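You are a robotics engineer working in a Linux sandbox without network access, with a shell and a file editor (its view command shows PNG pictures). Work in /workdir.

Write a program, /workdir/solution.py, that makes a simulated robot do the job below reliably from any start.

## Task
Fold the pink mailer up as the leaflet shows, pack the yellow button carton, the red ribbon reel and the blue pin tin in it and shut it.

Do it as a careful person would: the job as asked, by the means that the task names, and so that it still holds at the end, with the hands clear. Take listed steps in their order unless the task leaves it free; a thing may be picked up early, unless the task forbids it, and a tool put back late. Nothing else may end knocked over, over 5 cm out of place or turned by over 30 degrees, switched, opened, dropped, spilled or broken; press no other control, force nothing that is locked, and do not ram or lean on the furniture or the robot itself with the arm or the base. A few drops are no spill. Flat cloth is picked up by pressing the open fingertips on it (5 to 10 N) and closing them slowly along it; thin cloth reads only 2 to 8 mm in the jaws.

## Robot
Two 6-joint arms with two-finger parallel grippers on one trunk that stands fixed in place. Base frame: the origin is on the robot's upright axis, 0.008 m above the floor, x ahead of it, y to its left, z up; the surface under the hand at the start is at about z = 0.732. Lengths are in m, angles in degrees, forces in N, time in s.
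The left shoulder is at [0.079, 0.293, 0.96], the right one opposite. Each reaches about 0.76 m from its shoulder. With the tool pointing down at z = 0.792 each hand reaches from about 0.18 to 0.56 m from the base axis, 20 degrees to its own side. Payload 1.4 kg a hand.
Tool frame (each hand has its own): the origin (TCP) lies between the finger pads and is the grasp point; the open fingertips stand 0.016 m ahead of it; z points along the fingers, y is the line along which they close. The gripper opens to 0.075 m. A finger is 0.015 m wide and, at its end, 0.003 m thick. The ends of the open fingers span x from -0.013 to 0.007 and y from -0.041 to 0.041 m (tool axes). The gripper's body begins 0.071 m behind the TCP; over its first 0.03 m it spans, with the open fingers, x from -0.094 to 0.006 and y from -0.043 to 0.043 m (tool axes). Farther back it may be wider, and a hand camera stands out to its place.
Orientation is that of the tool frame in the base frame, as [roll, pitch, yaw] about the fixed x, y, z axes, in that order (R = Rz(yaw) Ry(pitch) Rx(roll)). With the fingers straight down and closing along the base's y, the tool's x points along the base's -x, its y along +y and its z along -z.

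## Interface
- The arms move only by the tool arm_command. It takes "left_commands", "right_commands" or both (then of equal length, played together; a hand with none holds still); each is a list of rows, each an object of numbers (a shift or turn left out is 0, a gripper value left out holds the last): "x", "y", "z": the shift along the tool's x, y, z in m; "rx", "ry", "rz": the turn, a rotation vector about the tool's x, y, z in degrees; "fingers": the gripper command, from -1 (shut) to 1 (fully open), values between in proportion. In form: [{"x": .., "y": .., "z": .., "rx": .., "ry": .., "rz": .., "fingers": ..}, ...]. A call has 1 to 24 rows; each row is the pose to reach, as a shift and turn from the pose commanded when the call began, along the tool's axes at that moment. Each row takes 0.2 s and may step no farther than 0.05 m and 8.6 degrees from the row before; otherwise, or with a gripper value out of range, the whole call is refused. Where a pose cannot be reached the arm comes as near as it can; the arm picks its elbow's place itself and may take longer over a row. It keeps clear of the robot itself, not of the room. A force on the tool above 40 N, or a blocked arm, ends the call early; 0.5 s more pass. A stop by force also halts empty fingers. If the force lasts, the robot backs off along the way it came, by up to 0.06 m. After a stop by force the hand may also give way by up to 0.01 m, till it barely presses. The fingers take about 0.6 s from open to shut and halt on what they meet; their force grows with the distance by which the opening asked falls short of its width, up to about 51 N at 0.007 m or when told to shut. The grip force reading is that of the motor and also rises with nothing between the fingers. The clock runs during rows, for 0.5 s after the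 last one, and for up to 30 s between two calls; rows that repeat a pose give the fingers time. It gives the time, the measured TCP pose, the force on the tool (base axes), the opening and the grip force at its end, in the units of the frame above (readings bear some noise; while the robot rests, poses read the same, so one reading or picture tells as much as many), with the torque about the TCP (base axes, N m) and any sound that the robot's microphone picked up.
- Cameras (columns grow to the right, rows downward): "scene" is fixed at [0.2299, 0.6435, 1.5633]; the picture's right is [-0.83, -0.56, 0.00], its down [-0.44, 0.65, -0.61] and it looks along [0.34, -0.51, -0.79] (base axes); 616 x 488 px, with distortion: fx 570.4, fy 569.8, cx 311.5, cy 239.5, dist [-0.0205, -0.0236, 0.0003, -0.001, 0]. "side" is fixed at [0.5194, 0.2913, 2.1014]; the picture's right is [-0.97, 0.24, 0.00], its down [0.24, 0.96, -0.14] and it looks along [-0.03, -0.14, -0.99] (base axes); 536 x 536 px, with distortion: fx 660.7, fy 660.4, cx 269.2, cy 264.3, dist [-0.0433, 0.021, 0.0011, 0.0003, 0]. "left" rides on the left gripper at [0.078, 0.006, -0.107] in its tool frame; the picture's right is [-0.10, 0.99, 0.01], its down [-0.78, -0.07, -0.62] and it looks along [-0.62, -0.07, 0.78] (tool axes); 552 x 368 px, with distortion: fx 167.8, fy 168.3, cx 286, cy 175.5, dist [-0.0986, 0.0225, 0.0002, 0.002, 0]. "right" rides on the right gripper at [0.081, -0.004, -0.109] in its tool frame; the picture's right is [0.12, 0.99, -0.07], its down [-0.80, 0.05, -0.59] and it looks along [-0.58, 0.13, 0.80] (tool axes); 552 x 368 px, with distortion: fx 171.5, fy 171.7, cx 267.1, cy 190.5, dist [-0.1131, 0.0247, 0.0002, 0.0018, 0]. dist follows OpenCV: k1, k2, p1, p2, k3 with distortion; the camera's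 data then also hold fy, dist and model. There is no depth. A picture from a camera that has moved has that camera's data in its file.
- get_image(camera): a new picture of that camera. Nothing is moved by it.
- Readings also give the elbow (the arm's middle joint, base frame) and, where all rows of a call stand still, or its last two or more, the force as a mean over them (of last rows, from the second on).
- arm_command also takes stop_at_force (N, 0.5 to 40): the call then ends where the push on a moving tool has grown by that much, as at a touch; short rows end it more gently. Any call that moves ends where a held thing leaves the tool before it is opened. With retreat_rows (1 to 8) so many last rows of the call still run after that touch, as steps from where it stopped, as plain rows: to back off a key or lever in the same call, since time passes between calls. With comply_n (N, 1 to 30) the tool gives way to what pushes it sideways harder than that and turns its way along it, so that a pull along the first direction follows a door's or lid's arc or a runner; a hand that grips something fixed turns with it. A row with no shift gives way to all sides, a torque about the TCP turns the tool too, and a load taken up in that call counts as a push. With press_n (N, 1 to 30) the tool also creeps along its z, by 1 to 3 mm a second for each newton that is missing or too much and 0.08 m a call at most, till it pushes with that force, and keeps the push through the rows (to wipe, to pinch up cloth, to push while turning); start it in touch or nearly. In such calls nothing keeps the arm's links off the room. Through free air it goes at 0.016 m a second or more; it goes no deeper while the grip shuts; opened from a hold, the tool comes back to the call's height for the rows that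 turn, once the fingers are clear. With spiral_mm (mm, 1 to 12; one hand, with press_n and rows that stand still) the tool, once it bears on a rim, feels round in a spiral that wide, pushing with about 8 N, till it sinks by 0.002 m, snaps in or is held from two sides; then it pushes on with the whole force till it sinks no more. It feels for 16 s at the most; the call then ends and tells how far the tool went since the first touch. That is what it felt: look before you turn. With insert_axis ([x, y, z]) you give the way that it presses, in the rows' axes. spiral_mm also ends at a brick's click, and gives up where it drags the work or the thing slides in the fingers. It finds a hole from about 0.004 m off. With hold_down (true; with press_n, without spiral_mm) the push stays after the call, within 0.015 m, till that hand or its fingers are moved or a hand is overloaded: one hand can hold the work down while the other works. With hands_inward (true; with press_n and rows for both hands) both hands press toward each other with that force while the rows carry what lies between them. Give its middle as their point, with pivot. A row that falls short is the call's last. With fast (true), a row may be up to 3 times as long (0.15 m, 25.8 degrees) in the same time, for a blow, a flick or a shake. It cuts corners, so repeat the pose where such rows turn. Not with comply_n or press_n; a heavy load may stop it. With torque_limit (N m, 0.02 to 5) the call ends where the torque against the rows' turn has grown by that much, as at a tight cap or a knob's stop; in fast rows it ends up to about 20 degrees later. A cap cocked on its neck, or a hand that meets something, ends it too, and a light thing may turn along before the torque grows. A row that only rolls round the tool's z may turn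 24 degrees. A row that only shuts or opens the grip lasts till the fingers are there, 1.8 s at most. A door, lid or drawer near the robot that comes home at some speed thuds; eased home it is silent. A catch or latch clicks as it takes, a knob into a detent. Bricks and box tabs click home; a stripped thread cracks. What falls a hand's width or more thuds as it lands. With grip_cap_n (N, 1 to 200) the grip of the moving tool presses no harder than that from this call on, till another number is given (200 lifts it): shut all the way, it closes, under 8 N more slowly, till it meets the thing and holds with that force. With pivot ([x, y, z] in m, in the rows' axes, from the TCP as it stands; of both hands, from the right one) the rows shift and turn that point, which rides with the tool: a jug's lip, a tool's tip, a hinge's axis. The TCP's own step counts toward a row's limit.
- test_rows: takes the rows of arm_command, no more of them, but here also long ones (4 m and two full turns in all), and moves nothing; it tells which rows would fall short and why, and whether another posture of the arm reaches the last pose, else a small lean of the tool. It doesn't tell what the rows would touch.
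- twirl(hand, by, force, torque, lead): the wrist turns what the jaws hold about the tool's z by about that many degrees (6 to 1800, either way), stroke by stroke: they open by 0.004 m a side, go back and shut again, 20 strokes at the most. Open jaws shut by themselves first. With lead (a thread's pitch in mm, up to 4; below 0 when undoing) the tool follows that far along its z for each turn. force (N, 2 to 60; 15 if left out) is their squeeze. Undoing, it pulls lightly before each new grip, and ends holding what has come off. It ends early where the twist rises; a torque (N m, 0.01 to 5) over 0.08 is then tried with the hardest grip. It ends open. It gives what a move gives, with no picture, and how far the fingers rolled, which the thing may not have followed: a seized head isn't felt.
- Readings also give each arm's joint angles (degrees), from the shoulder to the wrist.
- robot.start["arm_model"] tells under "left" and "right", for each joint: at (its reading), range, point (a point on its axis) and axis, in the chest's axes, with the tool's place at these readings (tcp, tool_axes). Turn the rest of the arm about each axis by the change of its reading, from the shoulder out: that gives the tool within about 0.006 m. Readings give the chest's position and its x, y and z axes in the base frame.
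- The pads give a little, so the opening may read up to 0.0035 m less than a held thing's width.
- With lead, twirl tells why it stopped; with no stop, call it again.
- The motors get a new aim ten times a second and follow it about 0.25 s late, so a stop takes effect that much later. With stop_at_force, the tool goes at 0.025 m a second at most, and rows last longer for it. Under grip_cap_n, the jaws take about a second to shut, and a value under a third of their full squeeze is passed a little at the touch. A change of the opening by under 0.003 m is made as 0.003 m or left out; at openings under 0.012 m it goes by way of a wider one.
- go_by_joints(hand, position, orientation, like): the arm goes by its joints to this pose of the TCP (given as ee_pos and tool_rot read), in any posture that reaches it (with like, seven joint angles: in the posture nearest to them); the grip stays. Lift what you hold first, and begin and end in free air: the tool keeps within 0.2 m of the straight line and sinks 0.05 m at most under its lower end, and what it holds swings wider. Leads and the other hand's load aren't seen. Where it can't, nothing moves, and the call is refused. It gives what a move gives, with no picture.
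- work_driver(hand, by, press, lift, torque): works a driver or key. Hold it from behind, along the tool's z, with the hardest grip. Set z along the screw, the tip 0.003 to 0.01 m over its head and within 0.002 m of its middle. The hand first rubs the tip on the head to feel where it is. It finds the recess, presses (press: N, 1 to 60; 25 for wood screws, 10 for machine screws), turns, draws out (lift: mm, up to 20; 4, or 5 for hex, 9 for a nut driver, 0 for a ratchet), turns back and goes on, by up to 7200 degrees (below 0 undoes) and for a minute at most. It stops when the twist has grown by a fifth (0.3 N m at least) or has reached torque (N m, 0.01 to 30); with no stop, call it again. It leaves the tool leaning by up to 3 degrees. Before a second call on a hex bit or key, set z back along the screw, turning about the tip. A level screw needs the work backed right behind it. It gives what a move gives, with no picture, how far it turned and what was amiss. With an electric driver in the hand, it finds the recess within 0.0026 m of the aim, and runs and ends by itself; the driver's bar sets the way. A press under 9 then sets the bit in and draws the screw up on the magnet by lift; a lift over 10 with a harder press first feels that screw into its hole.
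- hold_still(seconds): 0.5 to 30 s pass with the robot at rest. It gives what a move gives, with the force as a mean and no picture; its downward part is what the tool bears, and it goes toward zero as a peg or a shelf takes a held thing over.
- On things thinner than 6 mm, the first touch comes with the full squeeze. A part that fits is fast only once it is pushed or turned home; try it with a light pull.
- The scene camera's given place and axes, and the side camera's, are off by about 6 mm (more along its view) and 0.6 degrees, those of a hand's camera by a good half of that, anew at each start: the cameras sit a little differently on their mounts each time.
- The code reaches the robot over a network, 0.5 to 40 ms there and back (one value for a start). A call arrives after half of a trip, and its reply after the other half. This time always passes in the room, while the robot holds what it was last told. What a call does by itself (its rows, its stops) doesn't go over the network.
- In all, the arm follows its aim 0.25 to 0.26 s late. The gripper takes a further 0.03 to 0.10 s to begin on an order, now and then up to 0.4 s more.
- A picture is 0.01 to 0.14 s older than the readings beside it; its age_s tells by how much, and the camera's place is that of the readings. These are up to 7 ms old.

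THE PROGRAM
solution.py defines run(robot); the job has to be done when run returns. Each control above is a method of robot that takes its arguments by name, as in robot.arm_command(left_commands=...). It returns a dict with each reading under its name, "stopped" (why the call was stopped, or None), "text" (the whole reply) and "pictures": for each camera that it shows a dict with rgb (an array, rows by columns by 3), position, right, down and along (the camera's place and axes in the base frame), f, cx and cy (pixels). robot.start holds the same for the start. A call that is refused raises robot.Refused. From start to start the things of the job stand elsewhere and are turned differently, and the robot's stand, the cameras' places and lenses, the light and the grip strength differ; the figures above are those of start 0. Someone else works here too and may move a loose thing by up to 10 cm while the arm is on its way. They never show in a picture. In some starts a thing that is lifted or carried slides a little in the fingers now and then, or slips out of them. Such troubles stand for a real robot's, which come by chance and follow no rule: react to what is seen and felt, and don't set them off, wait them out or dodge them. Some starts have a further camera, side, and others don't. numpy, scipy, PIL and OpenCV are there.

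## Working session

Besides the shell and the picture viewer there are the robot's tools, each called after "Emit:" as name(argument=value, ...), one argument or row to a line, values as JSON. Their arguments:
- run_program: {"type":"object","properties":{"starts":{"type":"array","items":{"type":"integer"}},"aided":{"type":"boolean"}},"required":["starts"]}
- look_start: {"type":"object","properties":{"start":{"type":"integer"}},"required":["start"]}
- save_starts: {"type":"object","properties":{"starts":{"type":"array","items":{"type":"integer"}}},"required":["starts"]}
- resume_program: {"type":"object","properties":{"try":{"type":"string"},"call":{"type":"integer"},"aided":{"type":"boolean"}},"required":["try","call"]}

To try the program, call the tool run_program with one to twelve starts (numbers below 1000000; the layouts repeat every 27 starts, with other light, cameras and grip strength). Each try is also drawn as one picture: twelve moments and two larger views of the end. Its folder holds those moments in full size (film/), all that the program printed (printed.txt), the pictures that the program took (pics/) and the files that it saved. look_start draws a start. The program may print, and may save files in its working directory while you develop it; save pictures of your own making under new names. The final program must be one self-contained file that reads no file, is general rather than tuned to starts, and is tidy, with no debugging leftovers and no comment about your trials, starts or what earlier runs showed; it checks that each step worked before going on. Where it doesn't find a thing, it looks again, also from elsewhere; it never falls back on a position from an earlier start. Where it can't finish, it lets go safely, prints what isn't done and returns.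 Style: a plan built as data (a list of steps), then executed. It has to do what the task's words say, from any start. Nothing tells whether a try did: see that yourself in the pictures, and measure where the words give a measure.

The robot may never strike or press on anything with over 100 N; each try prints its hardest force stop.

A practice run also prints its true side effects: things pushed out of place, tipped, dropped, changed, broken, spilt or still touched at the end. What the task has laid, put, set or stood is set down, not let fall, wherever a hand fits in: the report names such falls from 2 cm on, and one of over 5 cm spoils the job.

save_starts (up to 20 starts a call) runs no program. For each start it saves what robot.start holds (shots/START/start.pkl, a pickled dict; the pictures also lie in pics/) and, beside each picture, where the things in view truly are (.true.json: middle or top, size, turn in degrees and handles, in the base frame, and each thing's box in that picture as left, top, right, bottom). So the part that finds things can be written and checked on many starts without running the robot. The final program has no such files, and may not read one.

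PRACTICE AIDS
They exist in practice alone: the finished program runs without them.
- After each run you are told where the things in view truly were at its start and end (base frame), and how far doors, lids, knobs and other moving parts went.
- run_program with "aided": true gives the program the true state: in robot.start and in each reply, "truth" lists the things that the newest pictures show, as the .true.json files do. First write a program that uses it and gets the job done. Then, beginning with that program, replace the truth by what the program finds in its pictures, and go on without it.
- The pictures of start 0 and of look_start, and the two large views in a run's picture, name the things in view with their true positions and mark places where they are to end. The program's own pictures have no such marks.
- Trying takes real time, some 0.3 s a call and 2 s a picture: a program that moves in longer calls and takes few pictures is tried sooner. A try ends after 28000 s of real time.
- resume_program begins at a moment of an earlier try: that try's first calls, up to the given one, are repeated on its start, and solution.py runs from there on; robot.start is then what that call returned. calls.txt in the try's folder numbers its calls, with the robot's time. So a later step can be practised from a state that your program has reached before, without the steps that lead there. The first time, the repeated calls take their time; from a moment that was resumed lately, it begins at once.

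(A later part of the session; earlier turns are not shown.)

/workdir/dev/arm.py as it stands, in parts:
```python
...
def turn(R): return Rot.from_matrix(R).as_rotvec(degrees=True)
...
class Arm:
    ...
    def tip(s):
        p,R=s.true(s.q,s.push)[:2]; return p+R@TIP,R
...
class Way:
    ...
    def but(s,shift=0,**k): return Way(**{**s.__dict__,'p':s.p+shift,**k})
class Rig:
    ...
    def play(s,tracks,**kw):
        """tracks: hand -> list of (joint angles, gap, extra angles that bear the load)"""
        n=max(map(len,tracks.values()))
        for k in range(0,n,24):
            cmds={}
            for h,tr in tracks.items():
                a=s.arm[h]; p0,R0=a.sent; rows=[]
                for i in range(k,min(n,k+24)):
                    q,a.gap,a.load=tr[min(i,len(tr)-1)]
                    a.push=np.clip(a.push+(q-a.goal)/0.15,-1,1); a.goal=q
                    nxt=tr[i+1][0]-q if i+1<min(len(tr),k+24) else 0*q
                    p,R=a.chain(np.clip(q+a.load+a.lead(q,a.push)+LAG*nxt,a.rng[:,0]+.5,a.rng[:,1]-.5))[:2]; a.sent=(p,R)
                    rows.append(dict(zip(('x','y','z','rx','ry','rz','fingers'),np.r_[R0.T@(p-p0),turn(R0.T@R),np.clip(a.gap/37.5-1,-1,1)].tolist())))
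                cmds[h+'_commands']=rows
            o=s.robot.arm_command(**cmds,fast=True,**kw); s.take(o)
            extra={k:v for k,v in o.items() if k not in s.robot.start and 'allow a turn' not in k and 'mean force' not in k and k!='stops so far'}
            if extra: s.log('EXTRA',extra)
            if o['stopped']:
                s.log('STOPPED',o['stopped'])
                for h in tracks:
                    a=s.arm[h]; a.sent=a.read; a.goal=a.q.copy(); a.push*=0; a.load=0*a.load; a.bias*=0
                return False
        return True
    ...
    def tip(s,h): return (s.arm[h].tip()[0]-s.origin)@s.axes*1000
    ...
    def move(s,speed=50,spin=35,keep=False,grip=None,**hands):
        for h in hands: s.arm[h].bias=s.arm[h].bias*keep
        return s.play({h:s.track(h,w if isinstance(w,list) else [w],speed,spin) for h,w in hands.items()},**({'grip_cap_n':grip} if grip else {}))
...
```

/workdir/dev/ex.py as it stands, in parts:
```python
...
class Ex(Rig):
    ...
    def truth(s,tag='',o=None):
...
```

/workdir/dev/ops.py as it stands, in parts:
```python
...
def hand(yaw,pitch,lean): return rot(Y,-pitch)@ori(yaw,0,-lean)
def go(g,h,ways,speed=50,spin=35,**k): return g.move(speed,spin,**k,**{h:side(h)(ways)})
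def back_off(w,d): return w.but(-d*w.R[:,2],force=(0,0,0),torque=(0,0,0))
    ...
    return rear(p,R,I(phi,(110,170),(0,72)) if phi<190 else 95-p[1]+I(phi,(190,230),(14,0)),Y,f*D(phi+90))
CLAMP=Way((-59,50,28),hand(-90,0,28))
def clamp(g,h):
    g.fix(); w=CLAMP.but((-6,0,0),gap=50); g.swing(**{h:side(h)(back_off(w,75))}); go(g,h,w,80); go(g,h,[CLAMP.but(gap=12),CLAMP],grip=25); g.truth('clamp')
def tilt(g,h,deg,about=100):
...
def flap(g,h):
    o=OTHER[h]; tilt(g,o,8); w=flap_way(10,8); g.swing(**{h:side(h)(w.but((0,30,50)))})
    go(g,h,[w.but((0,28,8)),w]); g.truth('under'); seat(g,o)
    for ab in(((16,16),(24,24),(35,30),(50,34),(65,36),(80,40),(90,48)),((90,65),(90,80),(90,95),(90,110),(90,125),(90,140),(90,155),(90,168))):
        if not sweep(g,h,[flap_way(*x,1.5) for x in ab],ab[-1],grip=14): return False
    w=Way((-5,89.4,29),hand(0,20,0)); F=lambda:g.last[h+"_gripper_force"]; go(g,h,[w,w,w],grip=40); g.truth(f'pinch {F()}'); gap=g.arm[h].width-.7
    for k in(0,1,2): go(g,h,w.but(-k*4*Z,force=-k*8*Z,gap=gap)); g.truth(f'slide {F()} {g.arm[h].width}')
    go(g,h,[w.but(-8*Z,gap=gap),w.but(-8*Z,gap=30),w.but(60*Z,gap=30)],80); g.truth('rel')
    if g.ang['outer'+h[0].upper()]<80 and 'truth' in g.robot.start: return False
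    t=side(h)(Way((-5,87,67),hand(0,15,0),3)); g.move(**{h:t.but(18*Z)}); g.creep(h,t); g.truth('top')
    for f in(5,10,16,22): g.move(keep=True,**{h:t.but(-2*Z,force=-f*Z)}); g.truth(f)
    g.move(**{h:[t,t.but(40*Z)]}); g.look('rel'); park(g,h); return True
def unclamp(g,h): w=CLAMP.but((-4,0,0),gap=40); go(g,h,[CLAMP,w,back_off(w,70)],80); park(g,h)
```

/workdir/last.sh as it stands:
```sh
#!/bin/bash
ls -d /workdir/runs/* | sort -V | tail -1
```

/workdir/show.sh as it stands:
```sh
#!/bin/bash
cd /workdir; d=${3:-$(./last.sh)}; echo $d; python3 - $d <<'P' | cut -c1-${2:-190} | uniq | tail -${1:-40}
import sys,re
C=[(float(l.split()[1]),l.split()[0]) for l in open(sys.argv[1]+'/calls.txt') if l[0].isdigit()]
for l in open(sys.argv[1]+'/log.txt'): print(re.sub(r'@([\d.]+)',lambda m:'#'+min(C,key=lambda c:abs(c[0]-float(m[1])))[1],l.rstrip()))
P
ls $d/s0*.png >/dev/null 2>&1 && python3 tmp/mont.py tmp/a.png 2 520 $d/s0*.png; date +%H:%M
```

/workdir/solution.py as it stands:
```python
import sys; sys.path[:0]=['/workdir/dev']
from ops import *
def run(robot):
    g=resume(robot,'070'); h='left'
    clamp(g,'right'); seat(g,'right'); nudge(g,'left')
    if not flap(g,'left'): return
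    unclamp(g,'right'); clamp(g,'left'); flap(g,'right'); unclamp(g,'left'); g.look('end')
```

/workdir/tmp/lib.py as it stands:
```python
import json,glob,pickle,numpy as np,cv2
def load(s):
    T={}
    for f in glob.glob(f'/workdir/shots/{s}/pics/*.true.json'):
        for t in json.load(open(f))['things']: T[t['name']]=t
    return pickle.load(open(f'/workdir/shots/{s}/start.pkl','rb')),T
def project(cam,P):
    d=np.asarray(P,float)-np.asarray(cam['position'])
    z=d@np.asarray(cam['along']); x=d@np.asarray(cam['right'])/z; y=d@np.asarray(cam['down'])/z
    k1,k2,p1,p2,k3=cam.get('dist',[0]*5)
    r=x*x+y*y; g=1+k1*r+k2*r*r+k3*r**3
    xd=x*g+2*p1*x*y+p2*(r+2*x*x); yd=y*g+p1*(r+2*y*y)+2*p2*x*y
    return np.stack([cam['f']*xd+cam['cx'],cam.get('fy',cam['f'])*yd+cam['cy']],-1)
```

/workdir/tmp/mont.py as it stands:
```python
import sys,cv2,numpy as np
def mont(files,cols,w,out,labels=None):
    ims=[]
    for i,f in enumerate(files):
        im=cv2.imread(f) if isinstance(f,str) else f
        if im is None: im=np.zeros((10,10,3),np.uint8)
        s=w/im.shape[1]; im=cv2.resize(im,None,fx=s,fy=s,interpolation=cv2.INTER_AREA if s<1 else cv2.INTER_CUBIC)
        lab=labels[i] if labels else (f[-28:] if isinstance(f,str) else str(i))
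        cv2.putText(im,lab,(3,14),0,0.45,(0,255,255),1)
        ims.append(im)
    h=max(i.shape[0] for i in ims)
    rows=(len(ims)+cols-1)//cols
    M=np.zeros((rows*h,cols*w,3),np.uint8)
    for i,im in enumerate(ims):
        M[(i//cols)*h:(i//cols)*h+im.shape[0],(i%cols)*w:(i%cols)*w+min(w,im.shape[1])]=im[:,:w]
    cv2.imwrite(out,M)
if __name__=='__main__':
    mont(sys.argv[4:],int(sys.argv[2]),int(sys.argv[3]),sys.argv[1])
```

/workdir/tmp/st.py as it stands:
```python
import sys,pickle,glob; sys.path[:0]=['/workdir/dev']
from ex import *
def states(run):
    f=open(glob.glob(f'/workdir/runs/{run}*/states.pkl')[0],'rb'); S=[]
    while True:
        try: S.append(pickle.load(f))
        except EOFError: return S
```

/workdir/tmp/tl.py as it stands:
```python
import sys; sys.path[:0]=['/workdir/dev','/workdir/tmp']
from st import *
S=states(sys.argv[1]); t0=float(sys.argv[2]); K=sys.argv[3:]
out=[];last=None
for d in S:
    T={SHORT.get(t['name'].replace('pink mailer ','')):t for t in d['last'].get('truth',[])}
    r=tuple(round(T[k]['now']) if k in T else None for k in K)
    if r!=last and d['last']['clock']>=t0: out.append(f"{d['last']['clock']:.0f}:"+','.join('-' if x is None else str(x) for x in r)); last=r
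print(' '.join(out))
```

```bash
cd /workdir && ./show.sh 60 | tail -n +10
```

```text
seat #214 c -0,-2,0 7,0 innerL=4 outerL=7 outerR=1 topL=4 | r -60,-54,26 e-1,-4,-2 F1,-1,13 g2
(90, 48) [ 0. -2. -2.] #221 c 1,-0,0 7,0 bearL=90 innerL=13 outerL=90 topL=27 | l -4,81,92 e-1,2,-0 F-3,2,2 g33
(90, 168) [ 0.  2. -2.] #230 c 1,-0,0 7,0 innerL=84 topL=82 | l -4,86,26 e1,0,1 F-2,-0,3 g20
pinch 37.9 #231 c 0,0,0 7,0 innerL=111 topL=69 | l -5,89,27 e0,0,-2 F3,-4,-6 g9
slide 36.8 8.6 #232 c 0,0,0 7,0  | l -5,89,27 e-0,-0,-2 F3,-5,-4 g9
slide 37.0 8.6 #233 c 0,0,0 7,0  | l -6,90,27 e-1,0,2 F-2,0,14 g9
slide 37.4 8.6 #234 c 0,0,0 7,0  | l -8,91,26 e-3,1,5 F-3,-1,25 g9
rel #235 c 0,0,0 7,0 bearL=86 innerL=62 outerL=51 topL=44 | l -4,88,91 e1,-2,2 F-0,1,-2 g30
13:50
```

```bash
cd /workdir && python3 - <<'P'
s=open('dev/ops.py').read()
a=s.index("    w=Way((-5,89.4,29)"); b=s.index("    if g.ang['outer'")
s=s[:a]+'''    w=Way((-5,89.4,20),hand(0,20,0)); F=lambda:g.last[h+"_gripper_force"]; go(g,h,w.but((0,-4,-2),gap=22)); go(g,h,[w,w,w],grip=40); g.truth(f'pinch {F()}')
    w=Way((-5,91,16),hand(0,20,-4),0,-6*Z,.35*X); go(g,h,[w,w]); g.truth('load'); w=w.but(gap=14)
    for k in(0,1,2): go(g,h,w.but(-k*3*Z,force=-(6+k*4)*Z)); g.truth(f'slide {F()} {g.arm[h].width}')
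    w=Way((-5,89.4,12),hand(0,20,0),14); go(g,h,[w,w.but(gap=30),w.but(75*Z,gap=30)],80); g.truth('rel')
'''+s[b:]
open('dev/ops.py','w').write(s)
P
python3 tmp/dry.py 070 194
```

```text
dry ok
```

Emit:
resume_program(
  try="070_start7",
  call=194,
  aided=true,
)

```text
start 7: the program ran to its end; ended at 312 s after 43 calls; force stops 0; side effects: notions mailer front is still touched; picture: runs/077_start7/film.png
truly, at the start (base frame, m): pink mailer middle [0.348, 0.094, 0.741], turned -79.0 degrees; yellow button carton middle [0.457, -0.227, 0.757], turned 136.0 degrees; pink mailer inside top [0.352, 0.095, 0.742], turned -79.0 degrees; red ribbon reel middle [0.307, -0.225, 0.758], turned 7.0 degrees; blue pin tin middle [0.376, -0.238, 0.756], turned 52.0 degrees; pink mailer front wall middle [0.259, 0.077, 0.741], turned to 0.0 degrees (shut 90.0, open 0.0); pink mailer right front ear middle [0.283, -0.037, 0.741], turned to -0.0 degrees (shut 90.0, open 0.0); notions board middle [0.373, -0.232, 0.744], turned -87.0 degrees; pink mailer right outer wall middle [0.372, -0.028, 0.741], turned to -0.0 degrees (shut 90.0, open 0.0); pink mailer right wall top middle [0.379, -0.063, 0.741], turned to 0.0 degrees (shut 90.0, open 0.0); pink mailer right inner wall middle [0.385, -0.096, 0.741], turned to 0.0 degrees (shut 90.0, open 0.0); pink mailer left front ear middle [0.237, 0.191, 0.741], turned to -0.0 degrees (shut 90.0, open 0.0); pink mailer back wall middle [0.437, 0.112, 0.741], turned to -0.0 degrees (shut 90.0, open 0.0); pink mailer left outer wall middle [0.323, 0.217, 0.741], turned to -0.0 degrees (shut 90.0, open 0.0); pink mailer right back ear middle [0.458, -0.002, 0.741], turned to 0.0 degrees (shut 90.0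, open 0.0); pink mailer left wall top middle [0.316, 0.251, 0.741], turned to 0.0 degrees (shut 90.0, open 0.0)
truly, at the end (base frame, m): pink mailer middle [0.367, 0.052, 0.741], turned -83.0 degrees; yellow button carton middle [0.457, -0.227, 0.757], turned 136.0 degrees; pink mailer inside top [0.371, 0.053, 0.742], turned -83.0 degrees; red ribbon reel middle [0.307, -0.225, 0.758], turned 7.0 degrees; blue pin tin middle [0.376, -0.238, 0.756], turned 52.0 degrees; pink mailer right front ear middle [0.346, -0.042, 0.771], turned to 87.5 degrees (shut 90.0, open 0.0); pink mailer left inner wall middle [0.355, 0.155, 0.809], turned to 62.1 degrees (shut 90.0, open 0.0); pink mailer front wall middle [0.309, 0.045, 0.772], turned to 90.1 degrees (shut 90.0, open 0.0); pink mailer left wall top middle [0.352, 0.184, 0.794], turned to 43.6 degrees (shut 90.0, open 0.0); pink mailer left front ear middle [0.324, 0.138, 0.771], turned to 88.9 degrees (shut 90.0, open 0.0); pink mailer left outer wall middle [0.354, 0.164, 0.766], turned to 51.1 degrees (shut 90.0, open 0.0); pink mailer left back ear middle [0.394, 0.147, 0.775], turned to 86.3 degrees (shut 90.0, open 0.0); pink mailer left lid wing middle [0.43, 0.165, 0.861], turned to -0.0 degrees (shut 90.0, open 0.0); pink mailer right outer wall middle [0.382, -0.072, 0.741], turned to 0.7 degrees (shut 90.0, open 0.0); pink mailer right back ear middle [0.415, -0.036, 0.775], turned to 83.9 degrees (shut 90.0, open 0.0); pink mailer lid middle [0.442, 0.061, 0.86], turned to 1.1 degrees (shut 90.0, open 0.0)
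truly, parts that move: pink mailer front wall turns from 90 (shut) to 0 (open) degrees: 0 at the start, 0 to 91.9 on the way, 90.1 at the end; pink mailer right front ear turns from 90 (shut) to 0 (open) degrees: -0 at the start, -0 to 87.6 on the way, 87.5 at the end; pink mailer right outer wall turns from 90 (shut) to 0 (open) degrees: -0 at the start, -0 to 6.3 on the way, 0.7 at the end; pink mailer right wall top turns from 90 (shut) to 0 (open) degrees: 0 at the start, 0 to 0.7 on the way, 0.7 at the end; pink mailer right inner wall turns from 90 (shut) to 0 (open) degrees: 0 at the start, 0 to 0.1 on the way, 0.1 at the end; pink mailer left front ear turns from 90 (shut) to 0 (open) degrees: -0 at the start, -0 to 90.5 on the way, 88.9 at the end; pink mailer back wall turns from 90 (shut) to 0 (open) degrees: -0 at the start, -0 to 92.3 on the way, 82.8 at the end; pink mailer left outer wall turns from 90 (shut) to 0 (open) degrees: -0 at the start, -0 to 90.5 on the way, 51.1 at the end
```

```bash
cd /workdir && ./show.sh 60 | tail -n +12
```

```text
(90, 168) [-0.  2. -2.] #230 c 1,-0,0 7,0 innerL=86 topL=79 | l -4,86,26 e1,0,1 F-2,-0,3 g20
pinch 36.7 #232 c 1,-0,0 7,0 innerL=112 topL=68 | l -2,89,20 e3,-0,-0 F1,-3,-2 g9
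load #233 c 1,-0,0 7,0 innerL=109 topL=72 | l -3,90,19 e2,-1,3 F-2,4,9 g9
slide 0.2 14.4 #234 c 0,0,0 7,0 innerL=107 topL=70 | l -7,90,12 e-2,-1,-4 F-1,-1,1 g14
slide 1.6 12.8 #235 c 0,0,0 7,0 fearL=90 innerL=109 | l -7,90,7 e-3,-1,-6 F2,2,5 g13
slide 0.9 13.6 #236 c 0,0,0 7,0  | l -9,92,2 e-4,1,-8 F0,-3,14 g14
rel #237 c 0,0,0 7,0 bearL=86 fearL=89 innerL=62 outerL=51 topL=44 | l -3,85,89 e2,-4,2 F-0,-1,-2 g30
13:53
```

```bash
cd /workdir && sed -i "s/round(T\[k\]\['now'\])/round(T[k]['now'],1)/" tmp/tl.py; for r in 074 075 076 077; do python3 tmp/tl.py $r 302 outerL topL innerL | cut -c1-260; done; python3 - <<'P'
import sys; sys.path[:0]=['dev','tmp']
from st import *
S=states('074')
for t in S[-3]['last']['truth']:
    if 'left' in t['name'] and ('inner' in t['name'] or 'top' in t['name'] or 'outer' in t['name']) or t['name']=='pink mailer': print(t)
P
```

```text
303:88.5,83.3,68.6 303:88.9,84.1,81.0 304:90.0,69.0,111.0 306:90.0,69.1,111.0 306:90.0,69.7,110.3 307:90.1,76.0,104.2 309:89.7,76.4,102.7 311:89.7,76.4,-
303:88.1,82.7,56.5 303:88.6,83.2,71.0 304:89.0,83.7,83.1 306:89.2,78.0,91.4 306:89.3,77.6,92.0 307:89.6,76.8,92.9 309:50.5,45.7,50.2 311:48.4,45.7,49.9 313:29.7,56.5,51.9 314:31.9,63.2,55.7 315:29.6,65.3,59.3 316:29.5,65.3,59.4 316:29.4,65.5,59.4 317:29.2,65.6
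302:88.5,81.9,71.0 303:88.9,81.8,84.2 304:90.0,69.3,110.7 305:90.0,69.3,110.8 306:90.0,69.2,110.8 309:50.8,44.2,61.7
302:88.0,78.7,58.7 303:88.5,78.7,73.6 304:88.9,79.0,86.4 305:88.9,77.1,88.6 306:90.0,68.4,111.6 308:90.4,71.5,108.6 309:89.7,69.5,106.6 310:90.5,68.3,109.4 310:89.9,69.3,109.3 312:51.1,43.6,62.1
{'name': 'pink mailer', 'centre': [0.368, 0.053, 0.741], 'size': [0.186, 0.118, 0.003], 'yaw': -83.0, 'tilt': 0, 'foot_top_z': [0.739, 0.742]}
{'name': 'pink mailer left inner wall', 'centre': [0.357, 0.139, 0.775], 'handles': [[0.357, 0.139, 0.751]], 'moves': 'turns', 'axis': [0.99, 0.12, 0.0], 'pivot': [0.357, 0.139, 0.806], 'now': 104.2, 'shut_open': [90.0, 0.0]}
{'name': 'pink mailer left outer wall', 'centre': [0.356, 0.145, 0.773], 'moves': 'turns', 'axis': [0.99, 0.12, 0.0], 'pivot': [0.356, 0.145, 0.741], 'now': 90.1, 'shut_open': [90.0, 0.0]}
{'name': 'pink mailer left wall top', 'centre': [0.357, 0.142, 0.805], 'moves': 'turns', 'axis': [0.99, 0.12, 0.0], 'pivot': [0.356, 0.145, 0.804], 'now': 76.0, 'shut_open': [90.0, 0.0]}
```

```bash
cd /workdir && python3 - <<'P'
s=open('dev/ops.py').read()
a=s.index("    w=Way((-5,89.4,20)"); b=s.index("    if g.ang['outer'")
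s=s[:a]+'''    w=Way((-5,89.4,17),hand(0,20,0)); F=lambda:g.last[h+"_gripper_force"]; go(g,h,w.but((0,-7,-3),gap=28))
    for grip in(11,15,20,26):
        go(g,h,[w,w,w,w],grip=grip); g.truth(f'pinch {F()} {g.arm[h].width}')
        if g.arm[h].width<10.3: break
    for k in(1,2,3): go(g,h,w.but(-k*4*Z,force=-k*7*Z)); g.truth(f'slide {F()} {g.arm[h].width}')
    w=w.but(-10*Z); go(g,h,w.but(force=-5*Z,gap=16)); go(g,h,[w.but(gap=30),w.but(80*Z,gap=30)],80); g.truth('rel')
'''+s[b:]
s=s.replace(",(90,155),(90,168))",",(90,152))")
open('dev/ops.py','w').write(s)
P
python3 tmp/dry.py 070 194
```

```text
dry ok
```

Emit:
resume_program(
  try="070_start7",
  call=194,
  aided=true,
)

```text
start 7: the program crashed; ended at 312 s after 44 calls; force stops 1, the hardest at 94 N; side effects: notions mailer is still touched; notions mailer front is still touched; notions mailer left inner is still touched; picture: runs/078_start7/film.png
truly, at the start (base frame, m): pink mailer middle [0.348, 0.094, 0.741], turned -79.0 degrees; yellow button carton middle [0.457, -0.227, 0.757], turned 136.0 degrees; pink mailer inside top [0.352, 0.095, 0.742], turned -79.0 degrees; red ribbon reel middle [0.307, -0.225, 0.758], turned 7.0 degrees; blue pin tin middle [0.376, -0.238, 0.756], turned 52.0 degrees; pink mailer front wall middle [0.259, 0.077, 0.741], turned to 0.0 degrees (shut 90.0, open 0.0); pink mailer right front ear middle [0.283, -0.037, 0.741], turned to -0.0 degrees (shut 90.0, open 0.0); notions board middle [0.373, -0.232, 0.744], turned -87.0 degrees; pink mailer right outer wall middle [0.372, -0.028, 0.741], turned to -0.0 degrees (shut 90.0, open 0.0); pink mailer right wall top middle [0.379, -0.063, 0.741], turned to 0.0 degrees (shut 90.0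, open 0.0); pink mailer right inner wall middle [0.385, -0.096, 0.741], turned to 0.0 degrees (shut 90.0, open 0.0); pink mailer left front ear middle [0.237, 0.191, 0.741], turned to -0.0 degrees (shut 90.0, open 0.0); pink mailer back wall middle [0.437, 0.112, 0.741], turned to -0.0 degrees (shut 90.0, open 0.0); pink mailer left outer wall middle [0.323, 0.217, 0.741], turned to -0.0 degrees (shut 90.0, open 0.0); pink mailer right back ear middle [0.458, -0.002, 0.741], turned to 0.0 degrees (shut 90.0, open 0.0); pink mailer left wall top middle [0.316, 0.251, 0.741], turned to 0.0 degrees (shut 90.0, open 0.0)
truly, at the end (base frame, m): pink mailer middle [0.368, 0.053, 0.741], turned -83.0 degrees; yellow button carton middle [0.457, -0.227, 0.757], turned 136.0 degrees; pink mailer inside top [0.372, 0.053, 0.743], turned -83.0 degrees; red ribbon reel middle [0.307, -0.225, 0.758], turned 7.0 degrees; blue pin tin middle [0.376, -0.238, 0.756], turned 52.0 degrees; pink mailer left front ear middle [0.325, 0.138, 0.771], turned to 89.6 degrees (shut 90.0, open 0.0); pink mailer left outer wall middle [0.357, 0.146, 0.773], turned to 89.9 degrees (shut 90.0, open 0.0); pink mailer left inner wall middle [0.358, 0.139, 0.775], turned to 107.6 degrees (shut 90.0, open 0.0); pink mailer right front ear middle [0.346, -0.041, 0.771], turned to 87.5 degrees (shut 90.0, open 0.0); pink mailer left wall top middle [0.357, 0.142, 0.805], turned to 72.5 degrees (shut 90.0, open 0.0); pink mailer left back ear middle [0.394, 0.147, 0.774], turned to 89.6 degrees (shut 90.0, open 0.0); pink mailer front wall middle [0.309, 0.046, 0.772], turned to 90.0 degrees (shut 90.0, open 0.0); pink mailer right outer wall middle [0.383, -0.071, 0.741], turned to 0.7 degrees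 (shut 90.0, open 0.0); pink mailer right back ear middle [0.415, -0.035, 0.774], turned to 83.9 degrees (shut 90.0, open 0.0); pink mailer right wall top middle [0.387, -0.106, 0.742], turned to 0.7 degrees (shut 90.0, open 0.0); pink mailer back wall middle [0.43, 0.06, 0.772], turned to 83.1 degrees (shut 90.0, open 0.0)
truly, parts that move: pink mailer front wall turns from 90 (shut) to 0 (open) degrees: 0 at the start, 0 to 91.6 on the way, 90 at the end; pink mailer right front ear turns from 90 (shut) to 0 (open) degrees: -0 at the start, -0 to 87.6 on the way, 87.5 at the end; pink mailer right outer wall turns from 90 (shut) to 0 (open) degrees: -0 at the start, -0 to 6.3 on the way, 0.7 at the end; pink mailer right wall top turns from 90 (shut) to 0 (open) degrees: 0 at the start, 0 to 0.7 on the way, 0.7 at the end; pink mailer right inner wall turns from 90 (shut) to 0 (open) degrees: 0 at the start, 0 to 0.1 on the way, 0.1 at the end; pink mailer left front ear turns from 90 (shut) to 0 (open) degrees: -0 at the start, -0 to 90.1 on the way, 89.6 at the end; pink mailer back wall turns from 90 (shut) to 0 (open) degrees: -0 at the start, -0 to 92.3 on the way, 83.1 at the end; pink mailer left outer wall turns from 90 (shut) to 0 (open) degrees: -0 at the start, -0 to 90.4 on the way, 89.9 at the end
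Traceback (most recent call last):
  File "solution.py", line 6, in run
    if not flap(g,'left'): return
           ~~~~^^^^^^^^^^
  File "/workdir/dev/ops.py", line 85, in flap
    w=w.but(-10*Z); go(g,h,w.but(force=-5*Z,gap=16)); go(g,h,[w.but(gap=30),w.but(80*Z,gap=30)],80); g.truth('rel')
                    ~~^^^^^^^^^^^^^^^^^^^^^^^^^^^^^^
  File "/workdir/dev/ops.py", line 7, in go
    def go(g,h,ways,speed=50,spin=35,**k): return g.move(speed,spin,**k,**{h:side(h)(ways)})
                                                  ~~~~~~^^^^^^^^^^^^^^^^^^^^^^^^^^^^^^^^^^^^
  File "/workdir/dev/arm.py", line 110, in move
    return s.play({h:s.track(h,w if isinstance(w,list) else [w],speed,spin) for h,w in hands.items()},**({'grip_cap_n':grip} if grip else {}))
           ~~~~~~^^^^^^^^^^^^^^^^^^^^^^^^^^^^^^^^^^^^^^^^^^^^^^^^^^^^^^^^^^^^^^^^^^^^^^^^^^^^^^^^^^^^^^^^^^^^^^^^^^^^^^^^^^^^^^^^^^^^^^^^^^^^^
  File "/workdir/dev/ex.py", line 25, in play
    if (not r and 'stop_at_force' not in kw) or any('out of reach' in k for k in s.last): s.truth('ABORT'); raise RuntimeError('abort')
                                                                                                            ^^^^^^^^^^^^^^^^^^^^^^^^^^^
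RuntimeError: abort
```

```bash
cd /workdir && ./show.sh 60 | tail -n +12;  python3 tmp/tl.py 078 302 outerL topL innerL | cut -c1-400
```

```text
(90, 152) [-1.  2. -2.] #231 c 1,-1,0 6,0 innerL=69 outerL=88 topL=83 | l -4,81,30 e1,0,1 F0,0,1 g28
pinch 7.6 16.299999999999997 #233 c 1,-1,0 6,0 innerL=95 topL=76 | l -2,85,17 e3,-4,0 F3,-3,-0 g16
pinch 34.9 8.9 #234 c 1,-1,0 6,0 innerL=110 topL=70 | l -2,88,18 e3,-1,1 F2,-3,-1 g9
slide 35.0 8.8 #235 c 1,-1,0 6,0  | l -3,88,18 e2,-1,5 F1,0,14 g9
slide 33.8 8.7 #236 c 1,-1,0 6,0  | l -4,90,16 e1,0,7 F-2,0,26 g9
slide 34.0 8.7 #237 c 1,-1,0 6,0  | l -7,91,13 e-2,2,8 F-5,2,34 g9
EXTRA {'stopped in row 1 (left hand)': 'the force on the tool passed its limit at 94 N (the readings are from after the stop); the commanded pose is now the measured one'}
STOPPED stopped in row 1 (left hand): the force on the tool passed its limit at 94 N (the readings are from after the stop); the commanded pose is now the measured one
ABORT #238 c 1,-0,0 7,0 innerL=108 topL=72 | l -10,93,1 e0,0,0 F-2,2,8 g16
13:57
302:88.6,69.4,46.9 303:86.0,71.2,54.3 304:88.2,81.4,60.8 305:88.5,82.6,69.0 306:88.7,83.1,75.5 307:89.2,75.8,95.1 309:90.0,69.6,110.4 310:90.0,69.7,110.3 311:90.0,69.9,110.2 311:90.0,70.2,109.9 312:89.9,72.5,107.6
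```

```bash
cd /workdir && python3 - <<'P'
s=open('dev/ops.py').read()
a=s.index("    w=Way((-5,89.4,17)"); b=s.index("    if g.ang['outer'")
s=s[:a]+'''    W=lambda v,w,lean,m=0,f=0,gap=18:Way((-5,v+gap/2,w),hand(0,20,lean),gap,(0,-1.5,-f),m*X)
    T=lambda t:g.truth(f'{t} {g.last[h+"_gripper_force"]} {g.arm[h].width:.1f}')
    go(g,h,[W(70,16,0,gap=26),W(76.5,14,0)],grip=45); T('near')
    go(g,h,[W(81,15,-5,.2),W(85,16,-10,.5)]); T('roll'); go(g,h,[W(85,16,-10,m,2) for m in(.7,.9,1.1)]); T('roll')
    go(g,h,[W(85,14,-10,1,f) for f in(6,11)]+[W(85,12,-10,m,11) for m in(.9,.8,.7,.6)]); T('ease')
    go(g,h,[W(85,10,-10,m,10) for m in(.5,.4,.3)]); T('ease'); go(g,h,[W(85,10,-10,m,8) for m in(.2,.1,0)]); T('ease')
    go(g,h,[W(84,10,-8),W(80,10,0),W(75,12,0,gap=30),W(75,90,0,gap=30)],80); g.truth('rel')
'''+s[b:]
s=s.replace("CLAMP=Way((-59,50,28),hand(-90,0,28))","CLAMP=Way((-59,40,6),hand(-90,0,28))").replace("back_off(w,75)","back_off(w,95)").replace("back_off(w,70)],80); park","back_off(w,95)],80); park").replace("ab[-1],grip=14","ab[-1],grip=45")
open('dev/ops.py','w').write(s)
s=open('dev/arm.py').read()
s=s.replace("""            if o['stopped']:
""","""            if o['stopped'] and 'left the tool' in o['stopped']:
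                row=k+int(o['stopped'].split()[3])
                for h in tracks: s.arm[h].sent=s.arm[h].read
                return s.play({h:tr[min(row,len(tr))-1:] for h,tr in tracks.items()},**kw)
            if o['stopped']:
""")
open('dev/arm.py','w').write(s)
P
python3 tmp/dry.py 070 194
```

```text
dry ok
```

Emit:
resume_program(
  try="070_start7",
  call=194,
  aided=true,
)

```text
start 7: the program ran to its end; ended at 354 s after 75 calls; force stops 0; side effects: none; picture: runs/079_start7/film.png
truly, at the start (base frame, m): pink mailer middle [0.348, 0.094, 0.741], turned -79.0 degrees; yellow button carton middle [0.457, -0.227, 0.757], turned 136.0 degrees; pink mailer inside top [0.352, 0.095, 0.742], turned -79.0 degrees; red ribbon reel middle [0.307, -0.225, 0.758], turned 7.0 degrees; blue pin tin middle [0.376, -0.238, 0.756], turned 52.0 degrees; pink mailer front wall middle [0.259, 0.077, 0.741], turned to 0.0 degrees (shut 90.0, open 0.0); pink mailer right front ear middle [0.283, -0.037, 0.741], turned to -0.0 degrees (shut 90.0, open 0.0); notions board middle [0.373, -0.232, 0.744], turned -87.0 degrees; pink mailer right outer wall middle [0.372, -0.028, 0.741], turned to -0.0 degrees (shut 90.0, open 0.0); pink mailer right wall top middle [0.379, -0.063, 0.741], turned to 0.0 degrees (shut 90.0, open 0.0); pink mailer right inner wall middle [0.385, -0.096, 0.741], turned to 0.0 degrees (shut 90.0, open 0.0); pink mailer left front ear middle [0.237, 0.191, 0.741], turned to -0.0 degrees (shut 90.0, open 0.0); pink mailer back wall middle [0.437, 0.112, 0.741], turned to -0.0 degrees (shut 90.0, open 0.0); pink mailer left outer wall middle [0.323, 0.217, 0.741], turned to -0.0 degrees (shut 90.0, open 0.0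); pink mailer right back ear middle [0.458, -0.002, 0.741], turned to 0.0 degrees (shut 90.0, open 0.0); pink mailer left wall top middle [0.316, 0.251, 0.741], turned to 0.0 degrees (shut 90.0, open 0.0)
truly, at the end (base frame, m): pink mailer middle [0.366, 0.054, 0.741], turned -83.0 degrees; yellow button carton middle [0.457, -0.227, 0.757], turned 136.0 degrees; pink mailer inside top [0.37, 0.055, 0.742], turned -83.0 degrees; red ribbon reel middle [0.307, -0.225, 0.758], turned 7.0 degrees; blue pin tin middle [0.376, -0.238, 0.756], turned 52.0 degrees; pink mailer right inner wall middle [0.389, -0.139, 0.741], turned to -0.4 degrees (shut 90.0, open 0.0); pink mailer right wall top middle [0.385, -0.105, 0.741], turned to -0.3 degrees (shut 90.0, open 0.0); pink mailer right outer wall middle [0.381, -0.07, 0.741], turned to 0.3 degrees (shut 90.0, open 0.0); pink mailer right back ear middle [0.411, -0.034, 0.772], turned to 83.9 degrees (shut 90.0, open 0.0); notions board middle [0.373, -0.232, 0.744], turned -87.0 degrees; pink mailer right lid wing middle [0.442, -0.043, 0.862], turned to -0.0 degrees (shut 90.0, open 0.0); pink mailer left lid wing middle [0.417, 0.166, 0.862], turned to -0.0 degrees (shut 90.0, open 0.0); pink mailer right front ear middle [0.344, -0.04, 0.771], turned to 87.5 degrees (shut 90.0, open 0.0); pink mailer left wall top middle [0.356, 0.144, 0.805], turned to 80.2 degrees (shut 90.0, open 0.0); pink mailer left outer wall middle [0.355, 0.147, 0.773], turned to 89.6 degrees (shut 90.0, open 0.0); pink mailer left inner wall middle [0.356, 0.14, 0.774], turned to 99.1 degrees (shut 90.0, open 0.0)
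truly, parts that move: pink mailer front wall turns from 90 (shut) to 0 (open) degrees: 0 at the start, 0 to 92.3 on the way, 90.4 at the end; pink mailer right front ear turns from 90 (shut) to 0 (open) degrees: -0 at the start, -0 to 87.6 on the way, 87.5 at the end; pink mailer right outer wall turns from 90 (shut) to 0 (open) degrees: -0 at the start, -7.2 to 5.2 on the way, 0.3 at the end; pink mailer right wall top turns from 90 (shut) to 0 (open) degrees: 0 at the start, -2.7 to 0.8 on the way, -0.3 at the end; pink mailer right inner wall turns from 90 (shut) to 0 (open) degrees: 0 at the start, -2.4 to 0.3 on the way, -0.4 at the end; pink mailer left front ear turns from 90 (shut) to 0 (open) degrees: -0 at the start, -0 to 90 on the way, 89.5 at the end; pink mailer back wall turns from 90 (shut) to 0 (open) degrees: -0 at the start, -0 to 92.3 on the way, 87.9 at the end; pink mailer left outer wall turns from 90 (shut) to 0 (open) degrees: -0 at the start, -0 to 90.4 on the way, 89.6 at the end
```

```bash
cd /workdir && ./show.sh 60 | tail -n +4;  python3 tmp/tl.py 079 304 outerL topL innerL | cut -c1-400
```

```text
clamp #197 c 0,0,0 7,0 front=90 | r -59,-41,5 e0,-1,-1 F-3,-1,0 g2
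seat #200 c 0,0,0 7,0  | r -60,-42,3 e-1,-2,-3 F0,0,11 g2
nudge #202 c 0,0,3 8,2 back=92 front=92 lid=5 | l 39,58,195 e5,-0,1 F5,1,0 g0
rel #203 c 0,0,0 8,0 back=82 front=90 lid=1 | l 122,173,186 e2,3,1 F-3,-0,-0 g0
tilt #209 c 1,-4,12 7,6 outerR=5 | r -58,-45,13 e1,-4,-1 F2,2,-2 g2
under #211 c 1,-4,12 7,6  | l -9,211,9 e-4,-1,-1 F-0,0,2 g0
seat #214 c -0,-3,0 7,0 innerL=3 outerL=6 outerR=1 topL=4 | r -60,-44,4 e-1,-4,-2 F-0,-0,10 g2
(90, 48) [ 0. -2. -1.] #221 c 1,-0,0 6,0 bearL=90 innerL=10 outerL=90 topL=30 | l -4,81,92 e-2,2,-1 F-2,2,2 g33
(90, 152) [-0.  2. -2.] #230 c 1,-0,0 6,0 innerL=74 outerL=88 topL=78 | l -3,82,30 e1,1,1 F-1,1,2 g29
near 7.4 17.6 #231 c 1,-0,0 6,0 innerL=92 topL=77 | l -3,84,21 e2,-2,7 F-2,1,10 g18
roll 2.2 18.4 #232 c 1,-0,0 6,0 innerL=106 topL=70 | l -2,90,20 e3,-4,4 F-1,2,3 g18
roll 4.6 18.7 #233 c 1,-0,0 6,0 outerL=90 | l -3,92,20 e2,-2,4 F-2,1,6 g19
ease 1.4 18.2 #234 c 1,-0,0 7,0 innerL=109 topL=71 | l -6,94,4 e-1,0,-8 F1,0,6 g18
EXTRA {'stopped in row 3 (left hand)': 'the held thing left the tool; the commanded pose is now the measured one'}
ease 0.2 18.0 #236 c 1,-0,0 7,0  | l -6,93,3 e-1,-1,-7 F-0,1,10 g18
ease 0.1 18.0 #237 c 1,-0,0 7,0  | l -6,93,3 e-1,-1,-7 F0,-1,9 g18
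rel #238 c 1,-0,0 7,0  | l 1,77,95 e6,-13,5 F1,-1,-2 g30
top #241 c 1,-0,0 7,0  | l -6,87,66 e-1,-0,-1 F1,-0,2 g4
5 #242 c 1,-0,0 7,0  | l -6,87,65 e-1,-0,-0 F0,1,8 g4
10 #243 c 1,-0,0 7,0 innerL=106 topL=73 | l -7,87,64 e-2,-0,-1 F-0,1,14 g4
16 #244 c 1,-0,0 7,0 innerL=102 topL=78 | l -7,87,64 e-2,-0,-1 F0,-0,19 g4
EXTRA {'heard': 'click, click'}
22 #245 c 1,-0,0 7,0 back=84 innerL=99 topL=80 | l -9,88,62 e-4,1,-3 F1,1,25 g4
rel #246 c 1,-0,0 7,0  | l -4,86,108 e1,-1,1 F-0,-0,-2 g4
clamp #256 c 0,0,0 6,0 back=88 lid=-0 | l -58,40,6 e1,0,0 F-1,1,1 g2
tilt #257 c -2,2,12 6,8  | l -60,43,13 e-2,1,-1 F2,-2,-2 g2
under #259 c -1,5,12 7,7 innerR=-2 outerR=-7 topR=-3 | r 20,-184,28 e25,28,18 F1,-0,2 g0
seat #262 c -2,1,0 7,0 innerR=-0 outerR=0 topR=-0 | l -61,41,5 e-2,1,-1 F-0,2,16 g2
(90, 48) JAM[-11.  -9.   6.] #263 c 0,0,0 7,0  | r 23,-180,54 e28,23,23 F-0,1,-2 g0
end #265 c 0,0,0 7,0  | l 1,189,130 e1,-1,0 F1,0,-1 g0
14:02
304:88.1,78.4,63.4 305:88.5,78.5,74.2 306:90.0,76.8,92.1 308:89.8,69.7,105.7 309:90.1,69.4,106.1 311:90.3,71.4,108.7 313:90.3,71.4,108.6 316:89.9,71.0,108.0 322:89.9,71.6,107.4 322:89.9,73.2,105.9 323:89.9,77.6,101.6 324:89.9,80.2,99.1 325:89.6,80.2,99.1
```

```bash
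cd /workdir && python3 - <<'P'
s=open('dev/ops.py').read()
a=s.index("    W=lambda v,w,lean,m=0"); b=s.index("    if g.ang['outer'")
s=s[:a]+'''    W=lambda lean=0,m=0,f=0,gap=0:Way((-5,89.4-lean*.27,32),hand(0,20,lean),gap,(0,0,-f),m*X)
    T=lambda t:g.truth(f'{t} {g.last[h+"_gripper_force"]} {g.arm[h].width:.1f} {turn(g.axes.T@g.arm[h].tip()[1]@hand(0,20,0).T).round(1)}')
    go(g,h,[W()]*3,grip=35); T('pinch')
    for l,m in((0,.6),(-2,1),(-4,1.2),(-7,1.4),(-10,1.5)): go(g,h,W(l,m,12)); T('roll')
    go(g,h,[W(-5,.7,8),W(0,0,4),W()]); T('back'); go(g,h,[W(gap=30),W(gap=30).but(60*Z)],80); g.truth('rel')
'''+s[b:]
s=s.replace("for f in(5,10,16,22):","for f in(10,16,22,27,31):").replace("g.move(**{h:[t,t.but(40*Z)]})","g.move(**{h:[t.but(force=-15*Z),t,t.but(40*Z)]})")
open('dev/ops.py','w').write(s)
s=open('dev/arm.py').read()
s=s.replace("""                for h in tracks: s.arm[h].sent=s.arm[h].read
                return s.play({h:tr[min(row,len(tr))-1:] for h,tr in tracks.items()},**kw)""","""                for a in s.arm.values(): a.sent=a.read
                return s.play({h:tracks[h][min(row,len(tracks[h]))-1:] if h in tracks else [(a.goal,a.gap,a.load)] for h,a in s.arm.items()})""")
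open('dev/arm.py','w').write(s)
P
python3 tmp/dry.py 070 194
```

```text
dry ok
```

Emit:
resume_program(
  try="070_start7",
  call=194,
  aided=true,
)

```text
start 7: the program ran to its end; ended at 401 s after 130 calls; force stops 0; side effects: none; picture: runs/080_start7/film.png
truly, at the start (base frame, m): pink mailer middle [0.348, 0.094, 0.741], turned -79.0 degrees; yellow button carton middle [0.457, -0.227, 0.757], turned 136.0 degrees; pink mailer inside top [0.352, 0.095, 0.742], turned -79.0 degrees; red ribbon reel middle [0.307, -0.225, 0.758], turned 7.0 degrees; blue pin tin middle [0.376, -0.238, 0.756], turned 52.0 degrees; pink mailer front wall middle [0.259, 0.077, 0.741], turned to 0.0 degrees (shut 90.0, open 0.0); pink mailer right front ear middle [0.283, -0.037, 0.741], turned to -0.0 degrees (shut 90.0, open 0.0); notions board middle [0.373, -0.232, 0.744], turned -87.0 degrees; pink mailer right outer wall middle [0.372, -0.028, 0.741], turned to -0.0 degrees (shut 90.0, open 0.0); pink mailer right wall top middle [0.379, -0.063, 0.741], turned to 0.0 degrees (shut 90.0, open 0.0); pink mailer right inner wall middle [0.385, -0.096, 0.741], turned to 0.0 degrees (shut 90.0, open 0.0); pink mailer left front ear middle [0.237, 0.191, 0.741], turned to -0.0 degrees (shut 90.0, open 0.0); pink mailer back wall middle [0.437, 0.112, 0.741], turned to -0.0 degrees (shut 90.0, open 0.0); pink mailer left outer wall middle [0.323, 0.217, 0.741], turned to -0.0 degrees (shut 90.0, open 0.0); pink mailer right back ear middle [0.458, -0.002, 0.741], turned to 0.0 degrees (shut 90.0, open 0.0); pink mailer left wall top middle [0.316, 0.251, 0.741], turned to 0.0 degrees (shut 90.0, open 0.0)
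truly, at the end (base frame, m): pink mailer middle [0.368, 0.06, 0.741], turned -79.0 degrees; yellow button carton middle [0.457, -0.227, 0.757], turned 136.0 degrees; pink mailer inside top [0.372, 0.06, 0.742], turned -79.0 degrees; red ribbon reel middle [0.307, -0.225, 0.758], turned 7.0 degrees; blue pin tin middle [0.376, -0.238, 0.756], turned 52.0 degrees; pink mailer left lid wing middle [0.408, 0.175, 0.862], turned to -0.1 degrees (shut 90.0, open 0.0); pink mailer right lid wing middle [0.447, -0.032, 0.862], turned to 1.0 degrees (shut 90.0, open 0.0); pink mailer left wall top middle [0.351, 0.148, 0.804], turned to 90.4 degrees (shut 90.0, open 0.0); pink mailer right wall top middle [0.385, -0.029, 0.804], turned to 89.3 degrees (shut 90.0, open 0.0); pink mailer left outer wall middle [0.351, 0.152, 0.773], turned to 89.6 degrees (shut 90.0, open 0.0); pink mailer right outer wall middle [0.386, -0.032, 0.773], turned to 89.6 degrees (shut 90.0, open 0.0); pink mailer left inner wall middle [0.352, 0.145, 0.773], turned to 89.0 degrees (shut 90.0, open 0.0); pink mailer right inner wall middle [0.384, -0.025, 0.773], turned to 90.1 degrees (shut 90.0, open 0.0); notions board middle [0.373, -0.232, 0.744], turned -87.0 degrees; pink mailer lid middle [0.428, 0.071, 0.861], turned to -0.5 degrees (shut 90.0, open 0.0); pink mailer tuck flap middle [0.43, 0.072, 0.947], turned to -1.0 degrees (shut 90.0, open 0.0)
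truly, parts that move: pink mailer front wall turns from 90 (shut) to 0 (open) degrees: 0 at the start, 0 to 92.3 on the way, 90 at the end; pink mailer right front ear turns from 90 (shut) to 0 (open) degrees: -0 at the start, -0 to 90 on the way, 89.5 at the end; pink mailer right outer wall turns from 90 (shut) to 0 (open) degrees: -0 at the start, -0 to 90.4 on the way, 89.6 at the end; pink mailer right wall top turns from 90 (shut) to 0 (open) degrees: 0 at the start, 0 to 90.7 on the way, 89.3 at the end; pink mailer right inner wall turns from 90 (shut) to 0 (open) degrees: 0 at the start, 0 to 110.1 on the way, 90.1 at the end; pink mailer left front ear turns from 90 (shut) to 0 (open) degrees: -0 at the start, -0 to 90.1 on the way, 89.5 at the end; pink mailer back wall turns from 90 (shut) to 0 (open) degrees: -0 at the start, -0 to 92.3 on the way, 89.3 at the end; pink mailer left outer wall turns from 90 (shut) to 0 (open) degrees: -0 at the start, -0 to 90.4 on the way, 89.6 at the end
```

```bash
cd /workdir && ./show.sh 60 | tail -n +12;  python3 tmp/tl.py 080 304 outerL topL innerL | cut -c1-400
```

```text
(90, 152) [-0.  2. -2.] #231 c 0,0,0 7,0 innerL=77 outerL=88 topL=78 | l -4,83,30 e1,2,1 F-1,1,2 g29
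pinch 34.8 8.6 [ 0.1 -0.1  0.4] #232 c 0,0,0 7,0 innerL=111 topL=69 | l -5,90,30 e0,1,-2 F1,-1,-7 g9
roll 35.2 8.6 [0.7 0.4 0.6] #233 c -1,1,0 8,0  | l -8,92,30 e-3,3,-2 F1,-1,1 g9
roll 35.4 8.8 [2.6 0.6 0.4] #234 c -1,1,0 8,0 innerL=110 outerL=90 topL=71 | l -7,93,30 e-2,3,-2 F-0,2,12 g9
roll 39.3 9.4 [4.4 0.8 0.9] #235 c -1,1,0 8,0 innerL=108 topL=73 | l -8,93,30 e-3,3,-2 F-0,1,12 g9
roll 34.9 10.9 [7.4 1.  1.5] #236 c -1,1,0 8,0 innerL=103 topL=77 | l -8,93,30 e-3,2,-2 F2,2,12 g11
EXTRA {'heard': 'click, click'}
roll 34.8 12.5 [10.2  1.1  1.8] #237 c -1,1,0 8,0 innerL=100 topL=81 | l -8,95,29 e-3,3,-3 F-2,3,11 g12
back 30.0 8.9 [-0.   0.1  0.4] #238 c -1,1,0 8,0 back=87 innerL=102 topL=79 | l -6,90,29 e-1,1,-3 F2,-3,-3 g9
rel #239 c -1,1,0 8,0  | l -3,89,95 e2,-1,3 F0,-0,-2 g30
top #242 c -1,1,0 8,0 lid=-2 | l -7,86,67 e-2,-1,-0 F1,-0,2 g4
10 #243 c -1,1,0 8,0  | l -8,87,65 e-3,-0,-0 F1,-0,13 g4
16 #244 c -1,1,0 8,0  | l -9,86,64 e-4,-1,-1 F-0,1,18 g4
22 #245 c -1,1,0 8,0 innerL=95 topL=84 | l -10,87,62 e-5,0,-3 F0,-1,24 g4
27 #246 c -1,1,0 8,0 innerL=93 topL=87 | l -12,89,58 e-7,2,-7 F0,0,26 g4
31 #247 c -1,1,0 8,0 innerL=89 topL=91 | l -13,89,58 e-8,2,-7 F0,-1,30 g4
rel #248 c -1,1,0 8,0  | l -4,84,110 e1,-3,3 F0,0,-2 g4
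clamp #258 c -1,0,0 8,0  | l -60,40,6 e-1,0,0 F-2,2,2 g2
tilt #259 c -3,2,13 8,8  | l -61,43,14 e-2,2,-1 F2,-3,-2 g2
under #261 c -3,2,13 8,8  | r -9,-210,9 e-4,2,-1 F0,0,1 g0
seat #264 c -3,1,0 9,0 innerR=3 outerR=7 topR=3 | l -62,42,6 e-3,2,-0 F1,2,14 g2
(90, 48) [-0.  2. -1.] #277 c 2,2,0 10,0 bearR=90 fearR=90 innerR=13 outerR=90 topR=24 | r -0,-81,94 e3,-2,1 F-4,-3,2 g34
EXTRA {'stopped in row 1 (right hand)': 'the held thing left the tool; the commanded pose is now the measured one'}
(90, 152) [ 0. -3.  9.] #296 c 6,5,0 12,0 innerR=80 outerR=88 topR=79 | r -7,-81,28 e-2,0,-1 F-2,2,-2 g29
pinch 20.8 9.6 [1.  0.7 0.4] #297 c 6,5,0 11,0 innerR=109 topR=69 | r -8,-84,30 e-3,6,-3 F0,1,0 g10
roll 32.2 8.7 [-0.3  1.1  0.5] #298 c 6,4,0 11,0 outerR=90 | r -11,-88,27 e-6,2,-5 F1,3,4 g9
roll 32.8 8.9 [-2.7  1.   0.7] #299 c 6,4,0 11,0 innerR=108 topR=72 | r -11,-88,27 e-6,2,-5 F-2,-0,11 g9
roll 36.2 9.4 [-4.5  1.1  0.3] #300 c 6,4,0 11,0 innerR=106 topR=74 | r -12,-88,27 e-7,2,-5 F-2,0,11 g9
roll 36.3 11.0 [-7.4  1.2 -0.5] #301 c 6,4,0 11,0 innerR=101 topR=79 | r -11,-89,27 e-6,2,-5 F-0,-1,10 g11
EXTRA {'heard': 'click, click'}
roll 38.7 12.8 [-10.1   1.3  -0.9] #302 c 6,4,0 11,0 innerR=96 topR=84 | r -11,-89,27 e-6,3,-5 F-3,-2,12 g13
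back 30.5 8.9 [0.5 0.5 0.9] #303 c 6,4,0 11,0  | r -9,-85,28 e-4,4,-4 F3,4,-0 g9
rel #304 c 6,4,0 11,0 topR=83 | r -5,-86,92 e0,4,0 F-0,1,-2 g30
top #307 c 6,4,0 11,0  | r -5,-87,68 e0,0,1 F1,-0,1 g3
10 #308 c 6,4,0 11,0  | r -6,-88,64 e-1,-1,-1 F1,0,12 g3
16 #309 c 6,4,0 11,0  | r -7,-88,64 e-2,-1,-1 F0,0,18 g3
22 #310 c 6,4,0 11,0 innerR=94 topR=86 | r -8,-89,62 e-3,-2,-3 F-2,-1,24 g3
27 #311 c 6,4,0 11,0  | r -11,-91,56 e-6,-4,-9 F1,0,27 g4
31 #312 c 6,4,0 11,0 innerR=91 topR=89 | r -11,-91,56 e-6,-4,-9 F1,-1,30 g4
rel #313 c 6,4,0 11,0  | r -5,-87,107 e0,0,0 F0,1,-2 g3
end #320 c 6,4,0 11,0  | l 1,191,131 e1,1,1 F1,-1,-1 g1
14:08
304:88.2,78.4,64.5 305:88.5,77.6,76.6 307:90.0,68.9,111.1 308:90.4,70.6,109.5 309:90.4,72.7,107.5 310:90.4,77.4,102.8 311:90.4,80.6,99.8 313:89.7,78.8,101.5 315:89.7,78.2,101.1 320:90.3,78.2,101.0 321:90.4,84.4,94.9 322:90.4,87.2,92.9 322:90.4,91.0,89.4 324:89.6,90.4,88.9 328:89.6,90.4,- 331:89.6,90.4,88.9 388:89.6,90.4,89.0
```

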